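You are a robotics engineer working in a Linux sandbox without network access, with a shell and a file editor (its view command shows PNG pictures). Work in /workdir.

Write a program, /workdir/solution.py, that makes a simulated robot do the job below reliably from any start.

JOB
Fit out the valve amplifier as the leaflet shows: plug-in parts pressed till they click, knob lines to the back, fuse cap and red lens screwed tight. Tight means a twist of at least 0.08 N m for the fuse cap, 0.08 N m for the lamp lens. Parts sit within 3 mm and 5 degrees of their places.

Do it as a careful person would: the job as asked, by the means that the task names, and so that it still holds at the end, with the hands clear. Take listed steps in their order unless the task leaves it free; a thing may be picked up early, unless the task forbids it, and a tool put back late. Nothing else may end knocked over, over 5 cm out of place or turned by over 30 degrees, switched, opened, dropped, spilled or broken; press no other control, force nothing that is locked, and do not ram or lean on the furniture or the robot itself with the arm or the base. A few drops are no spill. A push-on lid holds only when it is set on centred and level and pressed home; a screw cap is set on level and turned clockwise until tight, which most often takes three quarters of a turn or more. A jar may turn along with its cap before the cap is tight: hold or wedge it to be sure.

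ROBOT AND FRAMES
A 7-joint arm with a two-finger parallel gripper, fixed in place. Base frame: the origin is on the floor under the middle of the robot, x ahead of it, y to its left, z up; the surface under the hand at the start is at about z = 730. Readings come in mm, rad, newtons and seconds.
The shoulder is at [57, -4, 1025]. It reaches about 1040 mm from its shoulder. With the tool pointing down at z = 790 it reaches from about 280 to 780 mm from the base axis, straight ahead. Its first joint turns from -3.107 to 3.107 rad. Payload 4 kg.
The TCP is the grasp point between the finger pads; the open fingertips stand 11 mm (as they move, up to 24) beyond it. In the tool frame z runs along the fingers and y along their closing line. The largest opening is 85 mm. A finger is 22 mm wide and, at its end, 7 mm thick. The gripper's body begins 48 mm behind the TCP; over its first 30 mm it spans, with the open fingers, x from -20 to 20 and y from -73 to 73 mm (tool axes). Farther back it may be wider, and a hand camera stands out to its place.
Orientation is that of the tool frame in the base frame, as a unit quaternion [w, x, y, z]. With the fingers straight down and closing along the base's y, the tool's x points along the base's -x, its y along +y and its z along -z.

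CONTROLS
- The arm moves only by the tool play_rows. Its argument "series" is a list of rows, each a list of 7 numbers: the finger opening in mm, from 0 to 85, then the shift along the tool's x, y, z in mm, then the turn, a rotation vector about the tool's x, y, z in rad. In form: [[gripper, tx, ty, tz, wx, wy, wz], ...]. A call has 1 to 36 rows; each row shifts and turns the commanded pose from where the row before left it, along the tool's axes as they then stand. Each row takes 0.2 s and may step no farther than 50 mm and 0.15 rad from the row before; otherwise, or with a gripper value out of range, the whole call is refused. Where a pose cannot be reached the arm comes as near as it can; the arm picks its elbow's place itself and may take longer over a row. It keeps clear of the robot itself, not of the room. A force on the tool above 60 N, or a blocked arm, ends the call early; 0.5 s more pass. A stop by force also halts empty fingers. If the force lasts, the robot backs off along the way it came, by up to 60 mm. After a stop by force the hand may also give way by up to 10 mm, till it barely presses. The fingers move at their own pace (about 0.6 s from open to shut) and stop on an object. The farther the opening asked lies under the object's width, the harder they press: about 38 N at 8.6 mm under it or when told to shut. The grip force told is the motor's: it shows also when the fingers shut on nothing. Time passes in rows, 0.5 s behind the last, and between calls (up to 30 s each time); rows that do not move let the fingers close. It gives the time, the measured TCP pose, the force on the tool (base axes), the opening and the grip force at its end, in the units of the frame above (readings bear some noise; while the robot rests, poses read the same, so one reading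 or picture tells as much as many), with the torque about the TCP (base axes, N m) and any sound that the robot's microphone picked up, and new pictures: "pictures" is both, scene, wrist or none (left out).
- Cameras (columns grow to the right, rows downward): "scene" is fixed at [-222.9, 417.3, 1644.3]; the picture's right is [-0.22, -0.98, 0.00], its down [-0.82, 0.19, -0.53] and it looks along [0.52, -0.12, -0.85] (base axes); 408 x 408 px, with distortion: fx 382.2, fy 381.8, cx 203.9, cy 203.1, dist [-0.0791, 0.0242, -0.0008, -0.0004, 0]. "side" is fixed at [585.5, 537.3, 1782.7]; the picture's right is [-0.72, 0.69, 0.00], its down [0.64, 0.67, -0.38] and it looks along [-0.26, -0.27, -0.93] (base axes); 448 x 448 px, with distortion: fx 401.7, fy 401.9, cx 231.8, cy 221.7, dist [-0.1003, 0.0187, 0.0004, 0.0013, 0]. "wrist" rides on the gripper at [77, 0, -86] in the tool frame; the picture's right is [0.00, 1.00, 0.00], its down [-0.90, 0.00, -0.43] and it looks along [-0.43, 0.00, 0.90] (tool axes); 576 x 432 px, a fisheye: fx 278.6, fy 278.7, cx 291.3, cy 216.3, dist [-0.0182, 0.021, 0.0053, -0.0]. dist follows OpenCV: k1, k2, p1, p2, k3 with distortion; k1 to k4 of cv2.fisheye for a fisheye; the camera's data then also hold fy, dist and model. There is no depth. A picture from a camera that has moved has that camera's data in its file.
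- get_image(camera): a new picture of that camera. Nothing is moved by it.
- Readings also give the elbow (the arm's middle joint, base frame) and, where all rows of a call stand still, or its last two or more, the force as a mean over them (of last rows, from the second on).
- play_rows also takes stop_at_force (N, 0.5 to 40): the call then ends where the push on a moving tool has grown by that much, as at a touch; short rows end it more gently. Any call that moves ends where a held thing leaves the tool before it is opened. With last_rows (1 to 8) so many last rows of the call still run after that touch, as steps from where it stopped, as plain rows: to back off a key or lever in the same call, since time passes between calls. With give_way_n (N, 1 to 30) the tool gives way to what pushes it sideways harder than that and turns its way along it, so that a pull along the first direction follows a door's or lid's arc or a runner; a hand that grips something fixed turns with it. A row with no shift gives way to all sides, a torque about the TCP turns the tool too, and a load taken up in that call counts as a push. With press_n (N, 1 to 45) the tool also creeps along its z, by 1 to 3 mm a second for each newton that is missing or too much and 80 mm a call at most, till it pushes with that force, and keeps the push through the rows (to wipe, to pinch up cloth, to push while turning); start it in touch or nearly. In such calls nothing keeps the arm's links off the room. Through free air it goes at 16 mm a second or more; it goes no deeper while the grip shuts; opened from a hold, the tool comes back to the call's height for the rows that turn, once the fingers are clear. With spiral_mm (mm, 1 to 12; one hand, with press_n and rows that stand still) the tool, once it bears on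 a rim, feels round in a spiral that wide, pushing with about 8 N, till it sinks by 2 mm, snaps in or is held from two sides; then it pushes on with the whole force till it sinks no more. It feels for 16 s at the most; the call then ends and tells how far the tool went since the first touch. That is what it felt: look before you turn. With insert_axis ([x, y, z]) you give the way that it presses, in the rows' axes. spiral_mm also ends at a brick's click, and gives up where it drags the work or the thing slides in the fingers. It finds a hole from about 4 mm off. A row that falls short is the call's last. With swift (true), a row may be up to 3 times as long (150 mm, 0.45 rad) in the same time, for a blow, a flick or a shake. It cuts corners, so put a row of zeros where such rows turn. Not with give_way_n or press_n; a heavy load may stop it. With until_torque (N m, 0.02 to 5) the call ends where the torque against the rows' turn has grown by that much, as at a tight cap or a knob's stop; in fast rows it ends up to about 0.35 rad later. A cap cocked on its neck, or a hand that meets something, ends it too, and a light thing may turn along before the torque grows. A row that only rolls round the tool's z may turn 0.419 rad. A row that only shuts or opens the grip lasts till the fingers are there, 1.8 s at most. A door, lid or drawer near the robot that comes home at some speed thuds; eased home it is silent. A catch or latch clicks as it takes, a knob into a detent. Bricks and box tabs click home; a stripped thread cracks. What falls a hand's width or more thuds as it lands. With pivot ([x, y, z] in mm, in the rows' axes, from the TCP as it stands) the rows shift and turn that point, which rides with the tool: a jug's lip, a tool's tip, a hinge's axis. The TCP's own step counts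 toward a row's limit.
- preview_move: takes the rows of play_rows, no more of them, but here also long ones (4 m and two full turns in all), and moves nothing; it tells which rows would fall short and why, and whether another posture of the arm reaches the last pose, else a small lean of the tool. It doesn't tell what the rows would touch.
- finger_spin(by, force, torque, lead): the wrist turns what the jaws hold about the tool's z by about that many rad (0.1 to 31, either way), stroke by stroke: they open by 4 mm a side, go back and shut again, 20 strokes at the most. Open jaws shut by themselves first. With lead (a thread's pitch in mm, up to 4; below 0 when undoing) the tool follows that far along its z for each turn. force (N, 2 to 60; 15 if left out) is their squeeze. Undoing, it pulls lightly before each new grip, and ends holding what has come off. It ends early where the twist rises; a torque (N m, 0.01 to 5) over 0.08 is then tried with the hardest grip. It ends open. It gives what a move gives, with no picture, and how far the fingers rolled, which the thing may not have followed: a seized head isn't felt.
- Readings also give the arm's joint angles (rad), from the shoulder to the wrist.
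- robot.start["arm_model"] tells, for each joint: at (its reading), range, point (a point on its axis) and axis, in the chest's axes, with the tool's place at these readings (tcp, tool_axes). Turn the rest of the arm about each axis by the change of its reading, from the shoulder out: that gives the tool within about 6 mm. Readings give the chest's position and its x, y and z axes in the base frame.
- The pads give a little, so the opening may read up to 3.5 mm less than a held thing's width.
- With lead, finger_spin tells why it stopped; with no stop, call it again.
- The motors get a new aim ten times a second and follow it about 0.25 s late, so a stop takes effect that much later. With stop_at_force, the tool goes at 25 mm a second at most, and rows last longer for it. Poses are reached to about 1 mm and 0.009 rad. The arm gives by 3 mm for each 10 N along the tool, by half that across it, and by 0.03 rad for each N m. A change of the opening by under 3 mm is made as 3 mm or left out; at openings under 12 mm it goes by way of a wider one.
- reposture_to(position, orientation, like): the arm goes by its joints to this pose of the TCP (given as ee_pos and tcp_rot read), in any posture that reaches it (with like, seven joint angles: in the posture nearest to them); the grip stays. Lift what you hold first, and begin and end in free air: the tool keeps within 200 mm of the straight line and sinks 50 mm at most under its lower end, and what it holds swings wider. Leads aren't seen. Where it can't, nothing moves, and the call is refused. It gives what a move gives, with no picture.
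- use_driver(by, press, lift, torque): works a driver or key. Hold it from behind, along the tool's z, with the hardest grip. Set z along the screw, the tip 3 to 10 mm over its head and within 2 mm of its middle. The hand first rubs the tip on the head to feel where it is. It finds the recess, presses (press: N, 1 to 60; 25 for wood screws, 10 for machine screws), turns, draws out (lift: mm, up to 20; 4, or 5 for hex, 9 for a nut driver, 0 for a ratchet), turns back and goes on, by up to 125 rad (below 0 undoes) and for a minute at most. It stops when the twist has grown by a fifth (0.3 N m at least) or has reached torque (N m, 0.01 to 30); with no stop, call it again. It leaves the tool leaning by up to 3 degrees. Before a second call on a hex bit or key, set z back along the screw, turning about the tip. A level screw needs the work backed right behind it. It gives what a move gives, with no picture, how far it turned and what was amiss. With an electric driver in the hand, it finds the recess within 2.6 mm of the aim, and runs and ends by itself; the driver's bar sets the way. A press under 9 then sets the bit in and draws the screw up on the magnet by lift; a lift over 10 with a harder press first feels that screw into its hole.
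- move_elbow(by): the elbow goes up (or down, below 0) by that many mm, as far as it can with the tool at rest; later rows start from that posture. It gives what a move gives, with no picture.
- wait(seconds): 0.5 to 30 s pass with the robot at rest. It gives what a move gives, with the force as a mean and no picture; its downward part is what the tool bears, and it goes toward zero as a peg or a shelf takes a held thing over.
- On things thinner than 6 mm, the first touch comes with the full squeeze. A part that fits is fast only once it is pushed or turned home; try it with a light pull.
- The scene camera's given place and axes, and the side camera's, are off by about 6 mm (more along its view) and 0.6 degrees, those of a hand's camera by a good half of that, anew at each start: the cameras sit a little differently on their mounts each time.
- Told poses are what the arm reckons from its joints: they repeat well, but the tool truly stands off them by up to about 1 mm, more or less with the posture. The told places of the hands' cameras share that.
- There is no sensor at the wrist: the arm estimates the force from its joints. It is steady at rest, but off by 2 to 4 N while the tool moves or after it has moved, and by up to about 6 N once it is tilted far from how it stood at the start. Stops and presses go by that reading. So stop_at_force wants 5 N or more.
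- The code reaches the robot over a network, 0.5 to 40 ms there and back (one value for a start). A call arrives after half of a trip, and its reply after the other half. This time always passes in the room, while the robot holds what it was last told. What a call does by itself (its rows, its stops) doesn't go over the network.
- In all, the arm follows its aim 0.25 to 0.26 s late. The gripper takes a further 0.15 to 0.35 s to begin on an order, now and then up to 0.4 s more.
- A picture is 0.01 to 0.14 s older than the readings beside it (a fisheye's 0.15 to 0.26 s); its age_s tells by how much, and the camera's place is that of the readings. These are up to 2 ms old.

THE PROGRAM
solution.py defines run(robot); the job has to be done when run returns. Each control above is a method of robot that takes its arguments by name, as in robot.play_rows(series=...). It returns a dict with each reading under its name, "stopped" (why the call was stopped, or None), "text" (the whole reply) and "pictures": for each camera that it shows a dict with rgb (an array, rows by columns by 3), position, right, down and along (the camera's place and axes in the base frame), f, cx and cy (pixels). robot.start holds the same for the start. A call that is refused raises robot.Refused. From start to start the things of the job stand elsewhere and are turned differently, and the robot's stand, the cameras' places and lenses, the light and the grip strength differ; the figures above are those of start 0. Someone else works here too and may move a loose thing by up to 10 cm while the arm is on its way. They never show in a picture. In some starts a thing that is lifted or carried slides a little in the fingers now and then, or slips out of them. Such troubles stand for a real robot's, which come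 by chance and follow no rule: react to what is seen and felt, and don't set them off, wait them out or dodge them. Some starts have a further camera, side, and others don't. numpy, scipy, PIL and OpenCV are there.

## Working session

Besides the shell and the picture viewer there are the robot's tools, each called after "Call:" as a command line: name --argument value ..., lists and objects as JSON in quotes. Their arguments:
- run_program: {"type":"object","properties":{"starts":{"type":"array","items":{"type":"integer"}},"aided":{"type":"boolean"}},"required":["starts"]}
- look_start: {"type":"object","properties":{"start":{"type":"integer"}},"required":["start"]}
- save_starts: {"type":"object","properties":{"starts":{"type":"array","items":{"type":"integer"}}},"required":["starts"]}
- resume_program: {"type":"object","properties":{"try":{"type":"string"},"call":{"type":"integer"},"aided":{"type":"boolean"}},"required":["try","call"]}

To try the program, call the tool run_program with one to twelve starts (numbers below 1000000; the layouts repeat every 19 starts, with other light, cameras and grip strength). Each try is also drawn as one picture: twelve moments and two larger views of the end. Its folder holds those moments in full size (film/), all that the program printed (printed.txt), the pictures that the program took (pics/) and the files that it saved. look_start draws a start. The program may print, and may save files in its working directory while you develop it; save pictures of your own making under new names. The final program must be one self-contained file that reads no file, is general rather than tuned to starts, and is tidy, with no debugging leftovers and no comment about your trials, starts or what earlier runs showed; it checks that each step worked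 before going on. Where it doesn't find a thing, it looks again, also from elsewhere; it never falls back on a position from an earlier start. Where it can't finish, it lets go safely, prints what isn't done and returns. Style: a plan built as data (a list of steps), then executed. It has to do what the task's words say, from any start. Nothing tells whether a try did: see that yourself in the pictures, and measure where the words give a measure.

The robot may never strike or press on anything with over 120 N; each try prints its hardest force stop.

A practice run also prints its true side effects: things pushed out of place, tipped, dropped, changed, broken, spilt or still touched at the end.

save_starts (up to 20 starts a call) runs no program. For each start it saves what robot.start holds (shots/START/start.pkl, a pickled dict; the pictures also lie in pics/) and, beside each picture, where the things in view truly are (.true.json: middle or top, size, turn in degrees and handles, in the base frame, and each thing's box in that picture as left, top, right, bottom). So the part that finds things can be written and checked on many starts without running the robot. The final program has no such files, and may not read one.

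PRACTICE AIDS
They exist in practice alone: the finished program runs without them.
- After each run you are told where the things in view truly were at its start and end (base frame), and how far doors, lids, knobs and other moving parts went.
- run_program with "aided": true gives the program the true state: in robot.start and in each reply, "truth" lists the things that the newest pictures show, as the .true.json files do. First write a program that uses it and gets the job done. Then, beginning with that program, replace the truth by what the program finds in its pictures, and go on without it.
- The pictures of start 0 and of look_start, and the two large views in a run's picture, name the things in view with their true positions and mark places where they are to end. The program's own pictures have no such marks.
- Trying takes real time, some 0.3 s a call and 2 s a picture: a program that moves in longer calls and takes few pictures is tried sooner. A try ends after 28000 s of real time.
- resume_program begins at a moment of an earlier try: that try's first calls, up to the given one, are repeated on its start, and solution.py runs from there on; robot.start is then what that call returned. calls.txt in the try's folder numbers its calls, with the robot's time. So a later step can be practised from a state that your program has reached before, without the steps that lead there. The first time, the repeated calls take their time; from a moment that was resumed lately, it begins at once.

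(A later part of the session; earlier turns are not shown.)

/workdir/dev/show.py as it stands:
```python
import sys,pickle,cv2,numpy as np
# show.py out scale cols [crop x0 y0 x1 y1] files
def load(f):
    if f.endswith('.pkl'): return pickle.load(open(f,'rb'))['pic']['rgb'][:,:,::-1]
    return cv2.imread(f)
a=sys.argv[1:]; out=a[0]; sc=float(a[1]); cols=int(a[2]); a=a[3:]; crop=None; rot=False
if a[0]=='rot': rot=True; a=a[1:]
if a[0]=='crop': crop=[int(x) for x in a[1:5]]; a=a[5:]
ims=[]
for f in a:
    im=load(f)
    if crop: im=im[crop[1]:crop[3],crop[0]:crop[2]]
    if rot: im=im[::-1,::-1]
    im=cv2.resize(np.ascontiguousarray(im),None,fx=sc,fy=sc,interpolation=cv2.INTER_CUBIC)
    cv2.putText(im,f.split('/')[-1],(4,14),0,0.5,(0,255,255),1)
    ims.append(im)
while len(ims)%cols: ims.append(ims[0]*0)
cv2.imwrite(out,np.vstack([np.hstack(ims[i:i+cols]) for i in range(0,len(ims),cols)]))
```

```bash
cd /workdir; cat $(ls -d runs/* | tail -1)/printed.txt | head -c 14000
```

```text
== smoothing capacitor
  station [-0.73  1.07 -0.    0.96 -0.86  1.51  2.1 ] [-0.01  0.   -0.03 -0.    0.03 -0.01 -0.01] [-0.1  -0.11 -0.2 ] dt 5.1 None
 err [ 0.1  -0.01  0.46]
t: 12.2 | ee_pos: [647.2, -214.4, 764.9] | wrist_force: [-1.8, -2.2, 4.1] | mean force: [-1.86, -2.38, 4.24] | finger_gap: 34.4 | gripper_force: 39.1
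  station [ 0.41  0.51 -0.    1.85  0.99  0.3   1.84] [-0.02  0.   -0.02  0.    0.02  0.   -0.01] [-0.36 -0.2  -0.61] dt 6.1 None
 err [0.14 0.8  0.79] 34.4
  TRUTH smoothing capacitor [651.0, 170.0, 832.0] -167.0 31 {}
t: 41.2 | ee_pos: [636.4, 170.0, 852.9] | wrist_force: [-1.8, -1.9, 10.0] | mean force: [-3.48, -1.83, 9.07] | finger_gap: 34.4 | gripper_force: 38.5 | the tool went since the first touch: [-6.4, 0.1, -3.5]
  bottom [-3.55  0.68 -0.26]
  TRUTH smoothing capacitor [645.0, 170.0, 829.0] -169.0 28 {}
t: 43.9 | ee_pos: [635.7, 170.8, 859.4] | wrist_force: [-1.5, -1.0, -0.3] | finger_gap: 34.4 | gripper_force: 39.2
  bottom [-4.46  1.18  6.21]
  TRUTH smoothing capacitor [618.0, 175.0, 820.0] -69.0 115 {}
== rectifier valve
  station [ 0.67  0.86 -0.    1.09  0.04  0.75 -0.08] [ 0.    0.    0.01  0.   -0.01 -0.    0.  ] [-0.05 -0.01 -0.3 ] dt 6.0 None
 err [ 0.35  0.49 -0.26]
t: 59.2 | ee_pos: [644.7, 455.3, 818.7] | wrist_force: [-0.6, -0.5, -0.1] | mean force: [-0.62, -0.53, -0.02] | finger_gap: 41.9 | gripper_force: 38.7
  station [ 0.25  0.49 -0.    1.62  0.18  0.61 -0.37] [-0.   -0.    0.    0.   -0.01 -0.    0.01] [-0.02 -0.4   0.04] dt 2.3 None
 err [ 0.48 -0.2   0.04] 41.9
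  TRUTH rectifier valve [648.0, 113.0, 864.0] -126.0 1 {}
t: 72.6 | ee_pos: [645.5, 115.1, 867.8] | wrist_force: [-1.5, -0.6, 0.4] | mean force: [-0.71, -0.86, 11.65] | finger_gap: 41.5 | gripper_force: 38.8 | the tool went since the first touch: [1.0, 1.1, -8.9] | heard: snap | stopped in row 10: it sank and bears again, or is held from two sides; the commanded pose is now the measured one
  bottom [  5.48   3.19 -11.67]
  TRUTH rectifier valve [649.0, 115.0, 850.0] -128.0 3 {}
STOP stopped in row 5: the force on the tool changed by as much as was asked; the commanded pose now lies on the row's line, as far along as the tool got
t: 74.1 | ee_pos: [645.6, 114.9, 867.8] | wrist_force: [-1.6, -0.7, -1.3] | finger_gap: 41.5 | gripper_force: 39.3 | stopped in row 5: the force on the tool changed by as much as was asked; the commanded pose now lies on the row's line, as far along as the tool got
  bottom [  5.4    3.11 -11.68]
  TRUTH rectifier valve [650.0, 115.0, 850.0] -128.0 3 {}
== power valve
  station [ 0.77  0.91  0.    0.93 -0.01  1.04  0.02] [-0.    0.   -0.01 -0.    0.01  0.   -0.  ] [-0.29  0.31 -0.9 ] dt 2.9 None
 err [-0.39 -0.19  0.05]
t: 86.8 | ee_pos: [573.1, 497.6, 821.7] | wrist_force: [-1.7, 0.6, -0.5] | mean force: [-1.66, 0.44, -0.32] | finger_gap: 28.8 | gripper_force: 38.6
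  station [ 0.3   0.46 -0.    1.59  0.1   0.84 -0.36] [-0.01  0.    0.   -0.   -0.    0.    0.01] [-0.3   0.   -0.05] dt 2.5 None
 err [ 0.2  -0.1   0.65] 28.8
  TRUTH power valve [590.0, 138.0, 856.0] -135.0 0 {}
t: 98.0 | ee_pos: [585.9, 137.7, 871.9] | wrist_force: [-0.8, -1.0, -0.4] | mean force: [-2.66, -0.95, 8.4] | finger_gap: 28.8 | gripper_force: 39.0 | the tool went since the first touch: [0.1, 0.0, -9.2] | heard: snap | stopped in row 10: it sank and bears again, or is held from two sides; the commanded pose is now the measured one
  bottom [  0.62   0.8  -10.82]
  TRUTH power valve [588.0, 138.0, 841.0] -135.0 2 {}
STOP stopped in row 5: the force on the tool changed by as much as was asked; the commanded pose now lies on the row's line, as far along as the tool got
t: 99.5 | ee_pos: [586.0, 137.6, 871.9] | wrist_force: [-0.9, -1.1, -1.5] | finger_gap: 28.8 | gripper_force: 38.5 | stopped in row 5: the force on the tool changed by as much as was asked; the commanded pose now lies on the row's line, as far along as the tool got
  bottom [  0.72   0.7  -10.82]
  TRUTH power valve [588.0, 138.0, 841.0] -135.0 2 {}
== small valve
  station [ 1.16  1.27  0.    0.47  0.89  1.42 -1.08] [ 0.01 -0.    0.05  0.01 -0.04 -0.01  0.  ] [ 0.07 -0.28  0.  ] dt 3.6 None
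 err [0.37 4.32 7.48]
t: 112.2 | ee_pos: [565.1, 574.3, 758.7] | wrist_force: [-3.2, 0.0, 17.7] | mean force: [-3.27, -0.2, 17.72] | finger_gap: 21.1 | gripper_force: 39.1
  station [ 0.69  0.5  -0.    2.01  1.62  0.47  0.98] [ 0.01 -0.    0.02  0.    0.   -0.02  0.  ] [-0.33  0.2   0.13] dt 12.3 None
 err [0.17 0.1  0.53] 20.8
  TRUTH small valve [598.0, 247.0, 830.0] -135.0 0 {}
t: 147.1 | ee_pos: [577.0, 250.8, 850.3] | wrist_force: [-1.4, -1.2, 6.7] | mean force: [-0.82, -1.47, 8.52] | finger_gap: 20.8 | gripper_force: 38.7 | the tool went since the first touch: [-0.1, 3.5, -0.1]
  bottom [9.5  2.04 4.44]
  TRUTH small valve [598.0, 251.0, 830.0] -135.0 0 {}
t: 149.7 | ee_pos: [576.3, 250.6, 856.0] | wrist_force: [-0.7, -0.3, 0.9] | finger_gap: 20.8 | gripper_force: 39.1
  bottom [ 8.61  1.55 10.06]
  TRUTH small valve [597.0, 250.0, 830.0] -135.0 1 {}
== valve shield
  station [-0.43  0.42 -0.    2.32  0.35 -0.4  -0.19] [-0.01  0.   -0.    0.    0.02 -0.   -0.01] [-0.52 -0.73 -0.1 ] dt 4.2 None
 err [0.58 0.07 2.32]
t: 163.4 | ee_pos: [541.4, -177.7, 766.6] | wrist_force: [-2.7, -0.3, 10.3] | mean force: [-2.78, -0.47, 10.32] | finger_gap: 28.5 | gripper_force: 37.9
  station [ 0.69  0.49 -0.    2.    1.57  0.47  1.05] [-0.01  0.   -0.01 -0.01 -0.02  0.01  0.02] [ 0.28 -0.1  -0.28] dt 11.7 None
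 err [-3.02  1.4  -1.68] 28.5
  TRUTH valve shield [586.0, 249.0, 839.0] -111.0 82 {}
t: 184.5 | ee_pos: [573.9, 246.5, 833.1] | wrist_force: [-1.5, -0.7, 1.6] | mean force: [-2.86, -1.53, 7.92] | finger_gap: 28.5 | gripper_force: 38.6 | the tool went since the first touch: [-2.6, -2.3, -23.2] | stopped in row 10: it sank and bears again, or is held from two sides; the commanded pose is now the measured one
  bottom [ -2.49  -1.16 -19.91]
  TRUTH valve shield [583.0, 246.0, 816.0] -88.0 90 {}
t: 187.1 | ee_pos: [574.4, 247.3, 842.6] | wrist_force: [-0.1, -1.6, 1.1] | finger_gap: 28.5 | gripper_force: 38.4
  bottom [ -1.99  -0.26 -10.41]
  TRUTH valve shield [584.0, 247.0, 816.0] -89.0 90 {}
== fuse
  station [ 0.91  0.87 -0.    0.98  0.    1.29  0.66] [-0.01  0.   -0.02  0.    0.02  0.   -0.01] [-0.1  0.  -0.2] dt 5.6 None
 err [ 0.4  -0.2   0.15]
t: 201.4 | ee_pos: [442.2, 494.2, 788.6] | wrist_force: [-0.2, -0.6, 0.4] | mean force: [-0.34, -0.7, 0.34] | finger_gap: 6.5 | gripper_force: 37.8
  station [ 0.06  0.58  0.    1.43 -0.    1.13 -0.06] [-0.   -0.    0.   -0.   -0.    0.    0.01] [-0.1  -0.5   0.25] dt 2.9 None
 err [0.1  0.5  0.15] 6.5
  TRUTH fuse [573.0, 32.0, 834.0] 157.0 1 {}
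t: 228.5 | ee_pos: [572.7, 32.3, 838.2] | wrist_force: [-2.3, -3.5, 9.7] | mean force: [0.16, 0.07, 8.46] | finger_gap: 5.9 | gripper_force: 37.6 | the tool went since the first touch: [0.1, 0.8, -0.7]
  bottom [ -0.23   1.15 -21.4 ]
  TRUTH fuse [573.0, 32.0, 809.0] 165.0 1 {}
STOP stopped in row 2: the force on the tool changed by as much as was asked; the commanded pose now lies on the row's line, as far along as the tool got
t: 229.6 | ee_pos: [572.5, 32.3, 838.3] | wrist_force: [0.9, -3.2, 0.8] | finger_gap: 5.9 | gripper_force: 37.2 | stopped in row 2: the force on the tool changed by as much as was asked; the commanded pose now lies on the row's line, as far along as the tool got
  bottom [ -0.34   1.06 -21.3 ]
  TRUTH fuse [573.0, 32.0, 809.0] 166.0 0 {}
== lamp lens
  station [-0.41  0.44 -0.    1.81  0.    0.9   1.99] [-0.01  0.   -0.02 -0.    0.01 -0.   -0.01] [ 0.   0.1 -0.2] dt 6.7 None
 err [-0.4   0.5  -0.29]
t: 244.9 | ee_pos: [447.4, -170.2, 773.9] | wrist_force: [-1.1, -0.3, 0.3] | mean force: [-0.83, -0.23, 0.23] | finger_gap: 22.9 | gripper_force: 38.6
  station [ 0.08  0.49  0.    1.67 -0.    0.98  1.49] [-0.03  0.   -0.03 -0.    0.02 -0.   -0.01] [0.2  0.8  0.31] dt 2.3 None
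 err [-0.1   0.2   0.91] 22.9
  TRUTH lamp lens [516.0, 38.0, 824.0] -89.0 0 {}
STOP stopped in row 10: the force on the tool changed by as much as was asked; the commanded pose now lies on the row's line, as far along as the tool got
t: 255.3 | ee_pos: [517.4, 37.7, 832.9] | wrist_force: [1.4, -0.4, 0.8] | finger_gap: 22.9 | gripper_force: 38.6 | stopped in row 10: the force on the tool changed by as much as was asked; the commanded pose now lies on the row's line, as far along as the tool got
  bottom [ 0.91  0.08 -3.  ]
t: 290.3 | ee_pos: [517.5, 37.5, 831.8] | wrist_force: [-0.4, -0.3, 0.6] | mean force: [-0.2, -0.16, 0.8] | finger_gap: 34.7 | gripper_force: 0.0 | fingers rolled: 9.006 | strokes: 4
  bottom [ 0.03  0.67 -4.1 ]
  TRUTH lamp lens [517.0, 38.0, 815.0] 115.0 0 {}
t: 334.9 | ee_pos: [517.1, 38.0, 830.4] | wrist_force: [-1.2, -0.9, -1.0] | mean force: [-1.06, -0.8, -0.96] | finger_gap: 34.7 | gripper_force: 0.1 | fingers rolled: 9.006 | strokes: 5
  bottom [-0.44  0.97 -5.5 ]
  TRUTH lamp lens [517.0, 38.0, 813.0] -42.0 0 {}
  TRUTH lamp lens [517.0, 38.0, 813.0] -42.0 0 {}
== control knob
  station [-0.15  0.38 -0.    1.91  0.    0.85  1.72] [-0.03  0.   -0.04 -0.    0.02  0.   -0.02] [ 0.5 -0.1 -0.4] dt 7.5 None
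 err [-0.5  -0.1   0.38]
t: 351.2 | ee_pos: [447.9, -58.1, 772.0] | wrist_force: [0.6, -0.9, 1.5] | mean force: [0.4, -0.93, 1.41] | finger_gap: 20.1 | gripper_force: 38.7
  station [ 0.57  0.68 -0.    1.31 -0.    1.15  0.57] [ 0.    0.    0.01 -0.   -0.    0.    0.01] [-0.1   0.7  -0.32] dt 4.1 None
 err [-0.5   0.6  -0.02] 20.1
  TRUTH control knob [524.0, 298.0, 821.0] -90.0 0 {}
t: 369.8 | ee_pos: [525.7, 298.1, 825.9] | wrist_force: [0.8, 0.5, 1.6] | mean force: [0.18, -0.42, 8.49] | finger_gap: 20.1 | gripper_force: 38.7 | the tool went since the first touch: [0.4, 0.5, -1.1] | heard: snap | stopped in row 10: it sank and bears again, or is held from two sides; the commanded pose is now the measured one
  bottom [  0.29  -0.07 -12.09]
  TRUTH control knob [525.0, 298.0, 805.0] -90.0 0 {}
STOP stopped in row 5: the force on the tool changed by as much as was asked; the commanded pose now lies on the row's line, as far along as the tool got
t: 371.4 | ee_pos: [525.7, 298.1, 825.9] | wrist_force: [-0.2, -0.5, 0.9] | finger_gap: 20.1 | gripper_force: 39.0 | stopped in row 5: the force on the tool changed by as much as was asked; the commanded pose now lies on the row's line, as far along as the tool got
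  bottom [  0.29  -0.07 -12.09]
  TRUTH control knob [525.0, 298.0, 805.0] -90.0 0 {}
== control knob
  station [-0.29  0.4  -0.    1.87  0.    0.87  1.86] [-0.03  0.   -0.03 -0.    0.01  0.   -0.01] [-0.1  0.2  0.3] dt 4.5 None
 err [ 0.4   0.5  -0.12]
t: 384.5 | ee_pos: [448.1, -114.2, 771.2] | wrist_force: [-0.2, -0.5, -0.2] | mean force: [-0.22, -0.46, -0.19] | finger_gap: 20.1 | gripper_force: 38.6
  station [ 0.4   0.58 -0.    1.5  -0.    1.06  1.17] [-0.03  0.   -0.04  0.    0.03 -0.01 -0.02] [-0.1   0.6  -0.22] dt 2.7 None
 err [ 0.   -0.4   0.08] 20.1
  TRUTH control knob [526.0, 197.0, 822.0] -129.0 0 {}
t: 397.1 | ee_pos: [525.4, 197.8, 824.8] | wrist_force: [-0.7, 0.4, 0.7] | mean force: [-2.84, -0.48, 8.31] | finger_gap: 20.1 | gripper_force: 38.4 | the tool went since the first touch: [-0.7, 0.5, -10.7] | heard: snap | stopped in row 10: it sank and bears again, or is held from two sides; the commanded pose is now the measured one
  bottom [  0.47  -0.   -12.4 ]
  TRUTH control knob [525.0, 198.0, 805.0] -129.0 0 {}
STOP stopped in row 5: the force on the tool changed by as much as was asked; the commanded pose now lies on the row's line, as far along as the tool got
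t: 398.6 | ee_pos: [525.4, 197.8, 824.8] | wrist_force: [-0.9, -0.2, -0.3] | finger_gap: 20.1 | gripper_force: 39.0 | stopped in row 5: the force on the tool changed by as much as was asked; the commanded pose now lies on the row's line, as far along as the tool got
  bottom [  0.47  -0.   -12.4 ]
  TRUTH control knob [525.0, 198.0, 805.0] -129.0 0 {}
```

```bash
cd /workdir; R=runs/009_start4; python3 dev/show.py v/a.png 1.5 4 crop 130 100 450 400 $R/smoothing*H.pkl $R/smoothing*A.pkl $R/valve*H.pkl $R/valve*A.pkl $R/small*H.pkl $R/small*A.pkl $R/rect*A.pkl $R/power*A.pkl $R/fuseA.pkl $R/lamp*A.pkl $R/control*A.pkl $R/lamp*B.pkl
```

```text
(no output)
```

View /workdir/v/a.png

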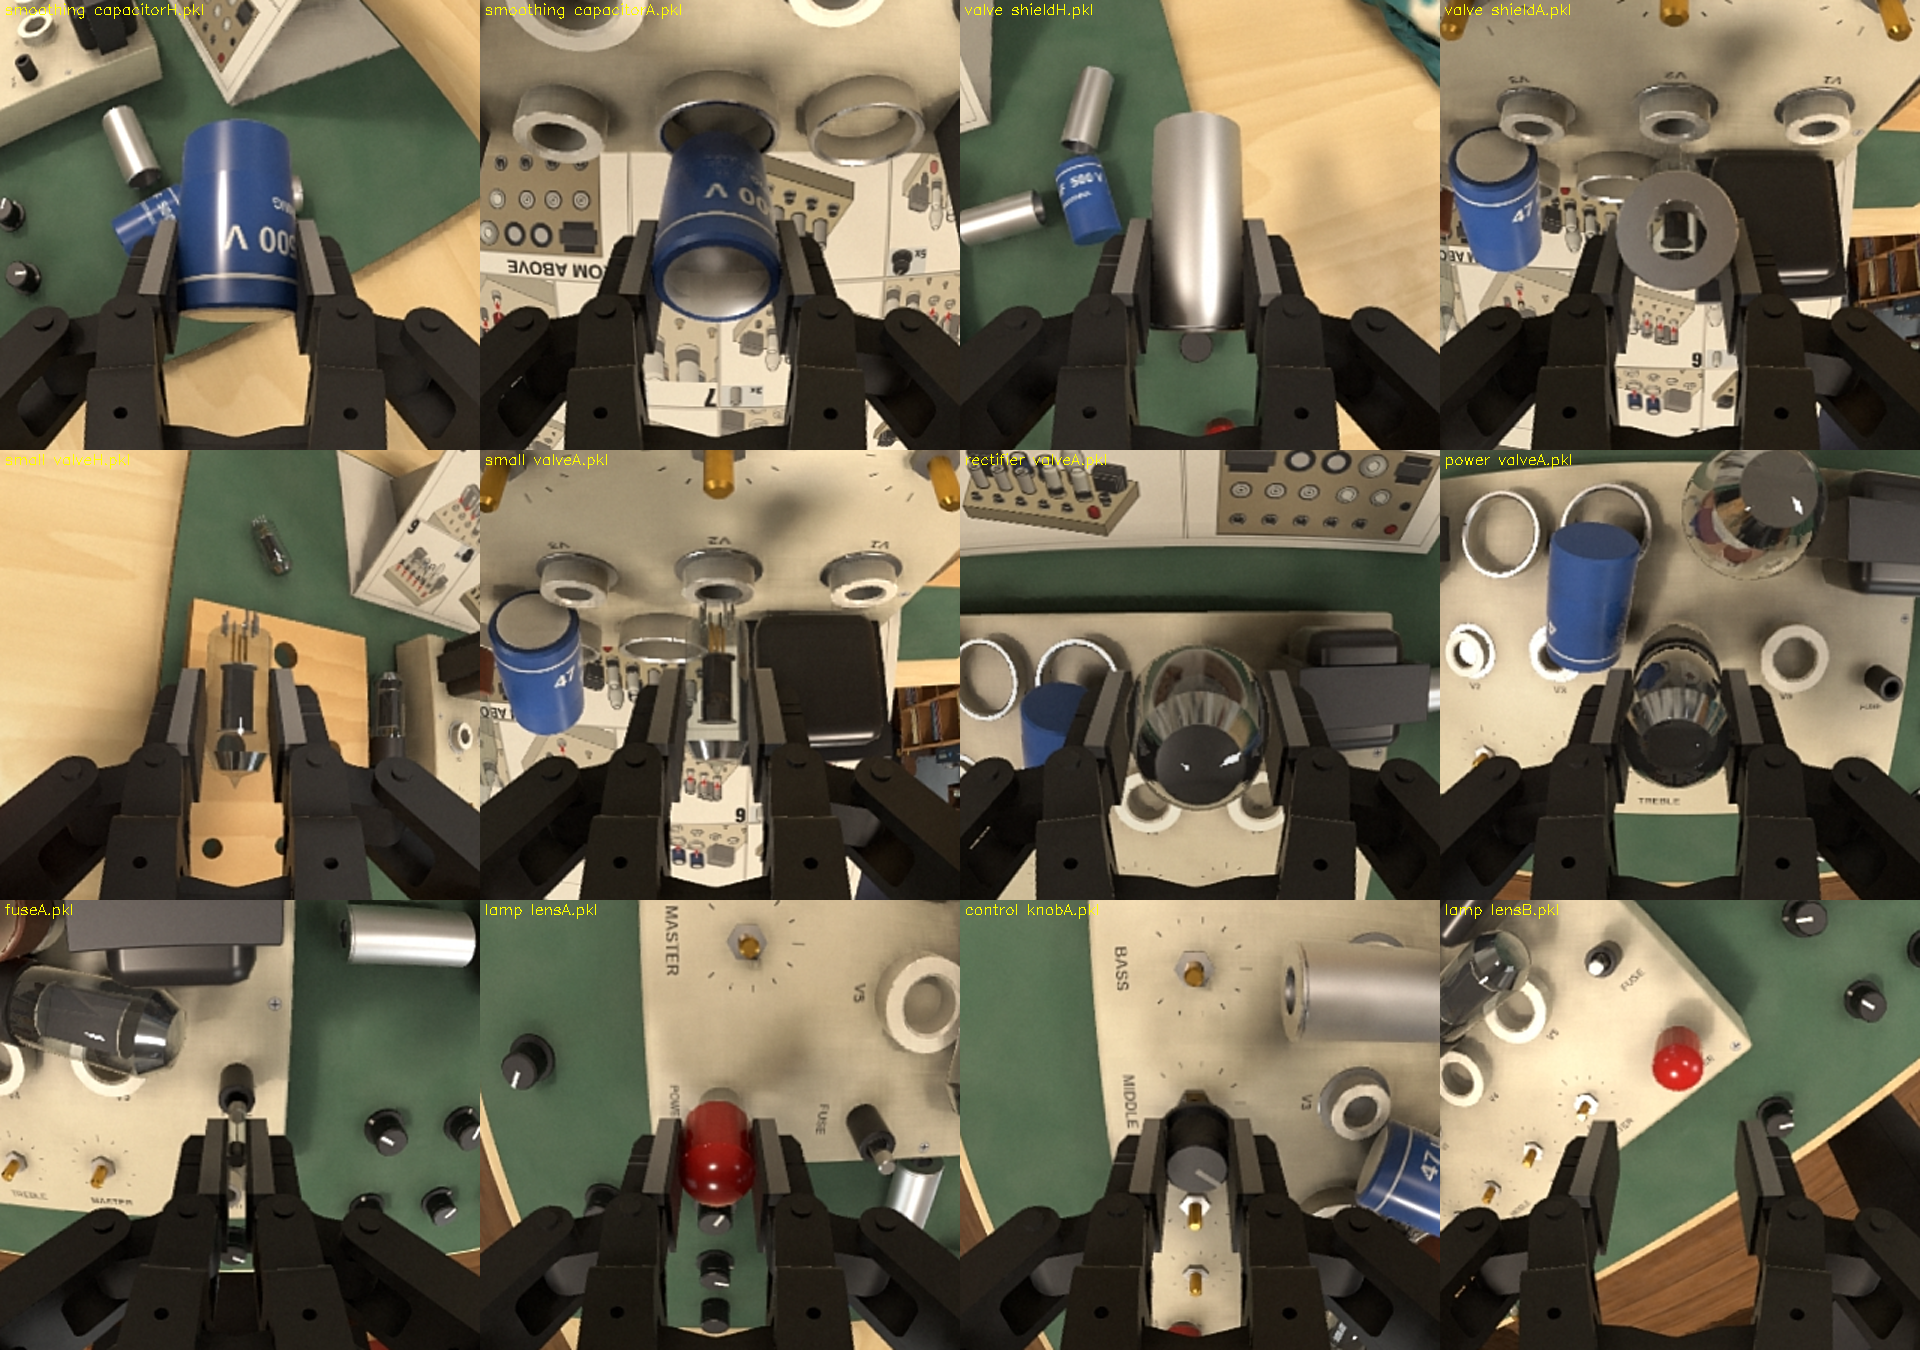

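```bash
cd /workdir; ls; ls dev runs; cat dev/base.py; cat dev/kin.py
```

```text
dev
pics
runs
shots
solution.py
start0
v
dev:
base.py
camlib.py
e1.py
e2.py
fit0.py
he4.pkl
k4.py
kin.py
show.py
truth.py

runs:
002_start1
003_start4
004_start4
006_start4
007_start4
008_start4
009_start4
import math, pickle, time
import numpy as np, cv2
from scipy.spatial.transform import Rotation as Rot
np.set_printoptions(precision=2, suppress=True, linewidth=200)
CAM_P = np.array([77.0, 0, -86.0])
def qR(q): return Rot.from_quat([q[1], q[2], q[3], q[0]]).as_matrix()
def Rq(R):
    q = Rot.from_matrix(R).as_quat(); return [float(q[3]), float(q[0]), float(q[1]), float(q[2])]
def unit(v): v = np.asarray(v, float); return v / np.linalg.norm(v)
def rv(v): return Rot.from_rotvec(v).as_matrix()
def down(yaw):
    "tool pointing down, tool x along azimuth yaw"
    x = np.array([math.cos(yaw), math.sin(yaw), 0]); z = np.array([0, 0, -1.0])
    return np.column_stack([x, np.cross(z, x), z])
class Arm:
    def __init__(s, robot):
        s.r = robot; s.take(robot.start); s.g = min(85.0, robot.start['finger_gap']); s.n = 0
    def take(s, o):
        s.o = o; s.p = np.array(o['ee_pos'], float); s.R = qR(o['tcp_rot']); return o
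    def rows(s, p, R, g=None, step=45., ang=0.14):
        g = s.g if g is None else g
        d = np.asarray(p, float) - s.p; w = Rot.from_matrix(s.R.T @ R).as_rotvec()
        n = max(1, math.ceil(np.linalg.norm(d) / step), math.ceil(np.linalg.norm(w) / ang))
        out = []
        for i in range(n):
            Ri = s.R @ rv(w * i / n)
            out.append([g, *(Ri.T @ d / n), *(w / n)])
        return [[float(x) for x in r] for r in out]
    def go(s, p, R=None, g=None, step=45., ang=0.14, **kw):
        R = s.R if R is None else R
        if g is not None: s.g = g
        rows = s.rows(p, R, None, step, ang)
        while rows:
            o = s.take(s.r.play_rows(series=rows[:36], **kw)); rows = rows[36:]
            if o['stopped']: print('STOP', o['stopped']); break
        return o
    def grip(s, g, **kw):
        s.g = g
        return s.take(s.r.play_rows(series=[[g, 0, 0, 0, 0, 0, 0]], **kw))
    def pic(s, name=None, cam='wrist'):
        o = s.r.get_image(camera=cam); p = o['pictures'][cam]
        if name:
            pickle.dump(dict(pic=p, p=s.p, R=s.R, gap=s.o['finger_gap'], truth=o.get('truth')), open(name + '.pkl', 'wb'))
        return p
def campose(at, frm, xhint):
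    "tool pose that puts the camera at frm looking at at"
    al = unit(np.asarray(at, float) - frm); 
    dn = unit(np.asarray(xhint, float) - al * (al @ xhint)); rt = np.cross(dn, al)
    C = np.column_stack([rt, dn, al])
    Ct = np.column_stack([[0, 1, 0], [-0.9034, 0, -0.429], [-0.429, 0, 0.9034]])
    R = Rot.from_matrix(C @ Ct.T).as_matrix()
    return np.asarray(frm, float) - R @ CAM_P, R
SHOULDER = np.array([60.0, 0.0, 1024.8]); UPPER, FORE, HANDL = 420.8, 314.3, 309.5
LIM_LO = np.array([-3.054, -2.199, -3.054, 0.035, -3.054, -2.042, -3.054]); LIM_HI = np.array([3.054, 2.199, 3.054, 2.531, 3.054, 2.042, 3.054])
def _rz(a):
    c, s = np.cos(a), np.sin(a); z = 0 * a
    return np.stack([np.stack([c, -s, z], -1), np.stack([s, c, z], -1), np.stack([z, z, z + 1], -1)], -2)
def _ry(a):
    c, s = np.cos(a), np.sin(a); z = 0 * a
    return np.stack([np.stack([c, z, s], -1), np.stack([z, z + 1, z], -1), np.stack([-s, z, c], -1)], -2)
def wrap(a): return (a + np.pi) % (2 * np.pi) - np.pi
def postures(p, R, sw=np.radians(np.arange(-70, 71, 5))):
    W = p - HANDL * R[:, 2] - SHOULDER; d = np.linalg.norm(W); n = W / d
    if d > UPPER + FORE - 1: return np.zeros((0, 7)), np.zeros(0), np.zeros(0)
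    x = (UPPER**2 - FORE**2 + d * d) / (2 * d); h = math.sqrt(max(UPPER**2 - x * x, 0))
    up = unit(np.array([0, 0, 1.]) - n * n[2]); side = np.cross(n, up)
    E = x * n + h * (np.cos(sw)[:, None] * up + np.sin(sw)[:, None] * side)
    out = []
    for back in (1, -1):
        q1 = np.arctan2(back * E[:, 1], back * E[:, 0]); q2 = back * np.arccos(E[:, 2] / UPPER)
        A = _rz(q1) @ _ry(q2); f = np.einsum('nji,nj->ni', A, (W - E) / FORE)
        q3 = -np.arctan2(f[:, 1], f[:, 0]); q4 = np.arccos(np.clip(f[:, 2], -1, 1))
        B = A @ _rz(-q3) @ _ry(q4); M = B.transpose(0, 2, 1) @ R @ np.diag([-1, -1, 1.])
        for fl in (1, -1):
            q6 = fl * np.arccos(np.clip(M[:, 2, 2], -1, 1)); q5 = -np.arctan2(fl * M[:, 1, 2], fl * M[:, 0, 2]); q7 = -np.arctan2(fl * M[:, 2, 1], -fl * M[:, 2, 0])
            out.append(np.stack([q1, q2, q3, q4, q5, q6, q7], 1))
    q = np.vstack(out)
    return q, np.minimum(q - LIM_LO, LIM_HI - q).min(1), np.tile(sw, 4)
def bestq(p, R, near=None):
    q, m, sw = postures(np.asarray(p, float), R)
    if not len(q) or m.max() < 0.02: return None
    c = np.abs(sw) + 8 * np.maximum(0, 0.35 - m) + 100 * (m < 0.02) + 0.3 * np.abs(q[:, 2]) + 2 * np.maximum(0, 0.3 - np.abs(q[:, 5]))
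    if near is not None: c = c + 0.15 * np.abs(q - near).sum(1)
    return q[c.argmin()]
def station(a, p, R):
    q = bestq(p, R, np.array(a.o['joint angles']))
    t = a.o['t']
    o = a.take(a.r.reposture_to(position=[float(x) for x in p], orientation=Rq(R), like=[float(x) for x in q]))
    print('  station', q, np.array(o['joint angles']) - q, a.p - p, 'dt %.1f' % (o['t'] - t), o['stopped'])
    return o
def brief(o):
    skip = ('chest', 'elbow', 'joint', 'tcp_rot', 'moment')
    return ' | '.join(l for l in o['text'].split('\n') if not l.startswith(skip))
def tr(a, name, near):
    o = a.r.get_image(camera='scene')
    T = [t for t in o.get('truth') or [] if t['name'] == name]
    if T:
        t = min(T, key=lambda t: np.linalg.norm(np.array(t['centre']) - near)); print('  TRUTH', name, t['centre'], t['yaw'], t['tilt'], {k: v for k, v in t.items() if k not in ('name', 'centre', 'yaw', 'tilt', 'size', 'box', 'foot_top_z')})
def tip(g): return 11 + math.sqrt(57.5**2 - (g / 2 - 5.5)**2) - 44
def K4(u, v, z): return np.array([584.8 + v, 169.3 - u, z])
UP = np.array([0, 0, 1.])
def AZ(d, t=90): d = math.radians(d); t = math.radians(t); return np.array([math.cos(d) * math.sin(t), math.sin(d) * math.sin(t), math.cos(t)])
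def gpose(b, ax, e, phi, h, depth, dia):
    e = unit(e - ax * (e @ ax)); f = math.radians(phi)
    x = math.cos(f) * e - math.sin(f) * ax; z = -math.cos(f) * ax - math.sin(f) * e
    return b + h * ax - (tip(dia) - depth) * z, np.column_stack([x, np.cross(z, x), z])
def job(a, name, b, ax, e, phi, h, depth, dia, dst, e2, force, off=(0, 0), spiral=3, clear=14, screw=False):
    robot = a.r
    print('==', name)
    p, R = gpose(b, ax, e, phi, h, depth, dia)
    a.go([a.p[0], a.p[1], max(a.p[2], 900)]); station(a, np.array([*p[:2], 900]), R)
    a.go(p + UP * 35, R, g=min(85, dia + clear)); a.go(p, R, step=8); a.go(p, R); print(' err', a.p - p)
    a.grip(0); print(brief(a.grip(0)))
    bt = a.R.T @ (b - a.p)
    a.go(p + UP * 20, R, step=5); a.go([*p[:2], 920], R); a.pic(name + 'H')
    d = np.array(dst) + [*off, 0]
    p2, R2 = gpose(d, UP, e2, phi, h, depth, dia)
    station(a, p2 + UP * 75, R2); a.go(p2 + UP * 4, R2, step=20); a.go(p2 + UP * 4, R2); a.grip(0); print(' err', a.p - p2 - UP * 4, a.o['finger_gap']); a.pic(name + 'A')
    tr(a, name, d)
    def where(): print('  bottom', a.p + a.R @ bt - dst)
    if force:
        o = a.take(robot.play_rows(series=[[0, 0, 0, 0, 0, 0, 0]] * 10, press_n=force, spiral_mm=spiral, insert_axis=[float(x) for x in -a.R[2]])); print(brief(o)); where()
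        tr(a, name, d)
        o = a.go(a.p + [0, 0, 10], step=1, stop_at_force=5); print(brief(o)); where()
    else:
        o = a.go(a.p + [0, 0, -30], step=1, stop_at_force=6); print(brief(o)); where()
        if screw:
          for i in range(2):
            o = a.take(robot.finger_spin(by=9, force=20, torque=0.12, lead=1.5)); print(brief(o)); where(); tr(a, name, d)
    a.grip(min(85, dia + clear)); a.go(a.p + [0, 0, 70], step=20); tr(a, name, d); a.pic(name + 'B')
```

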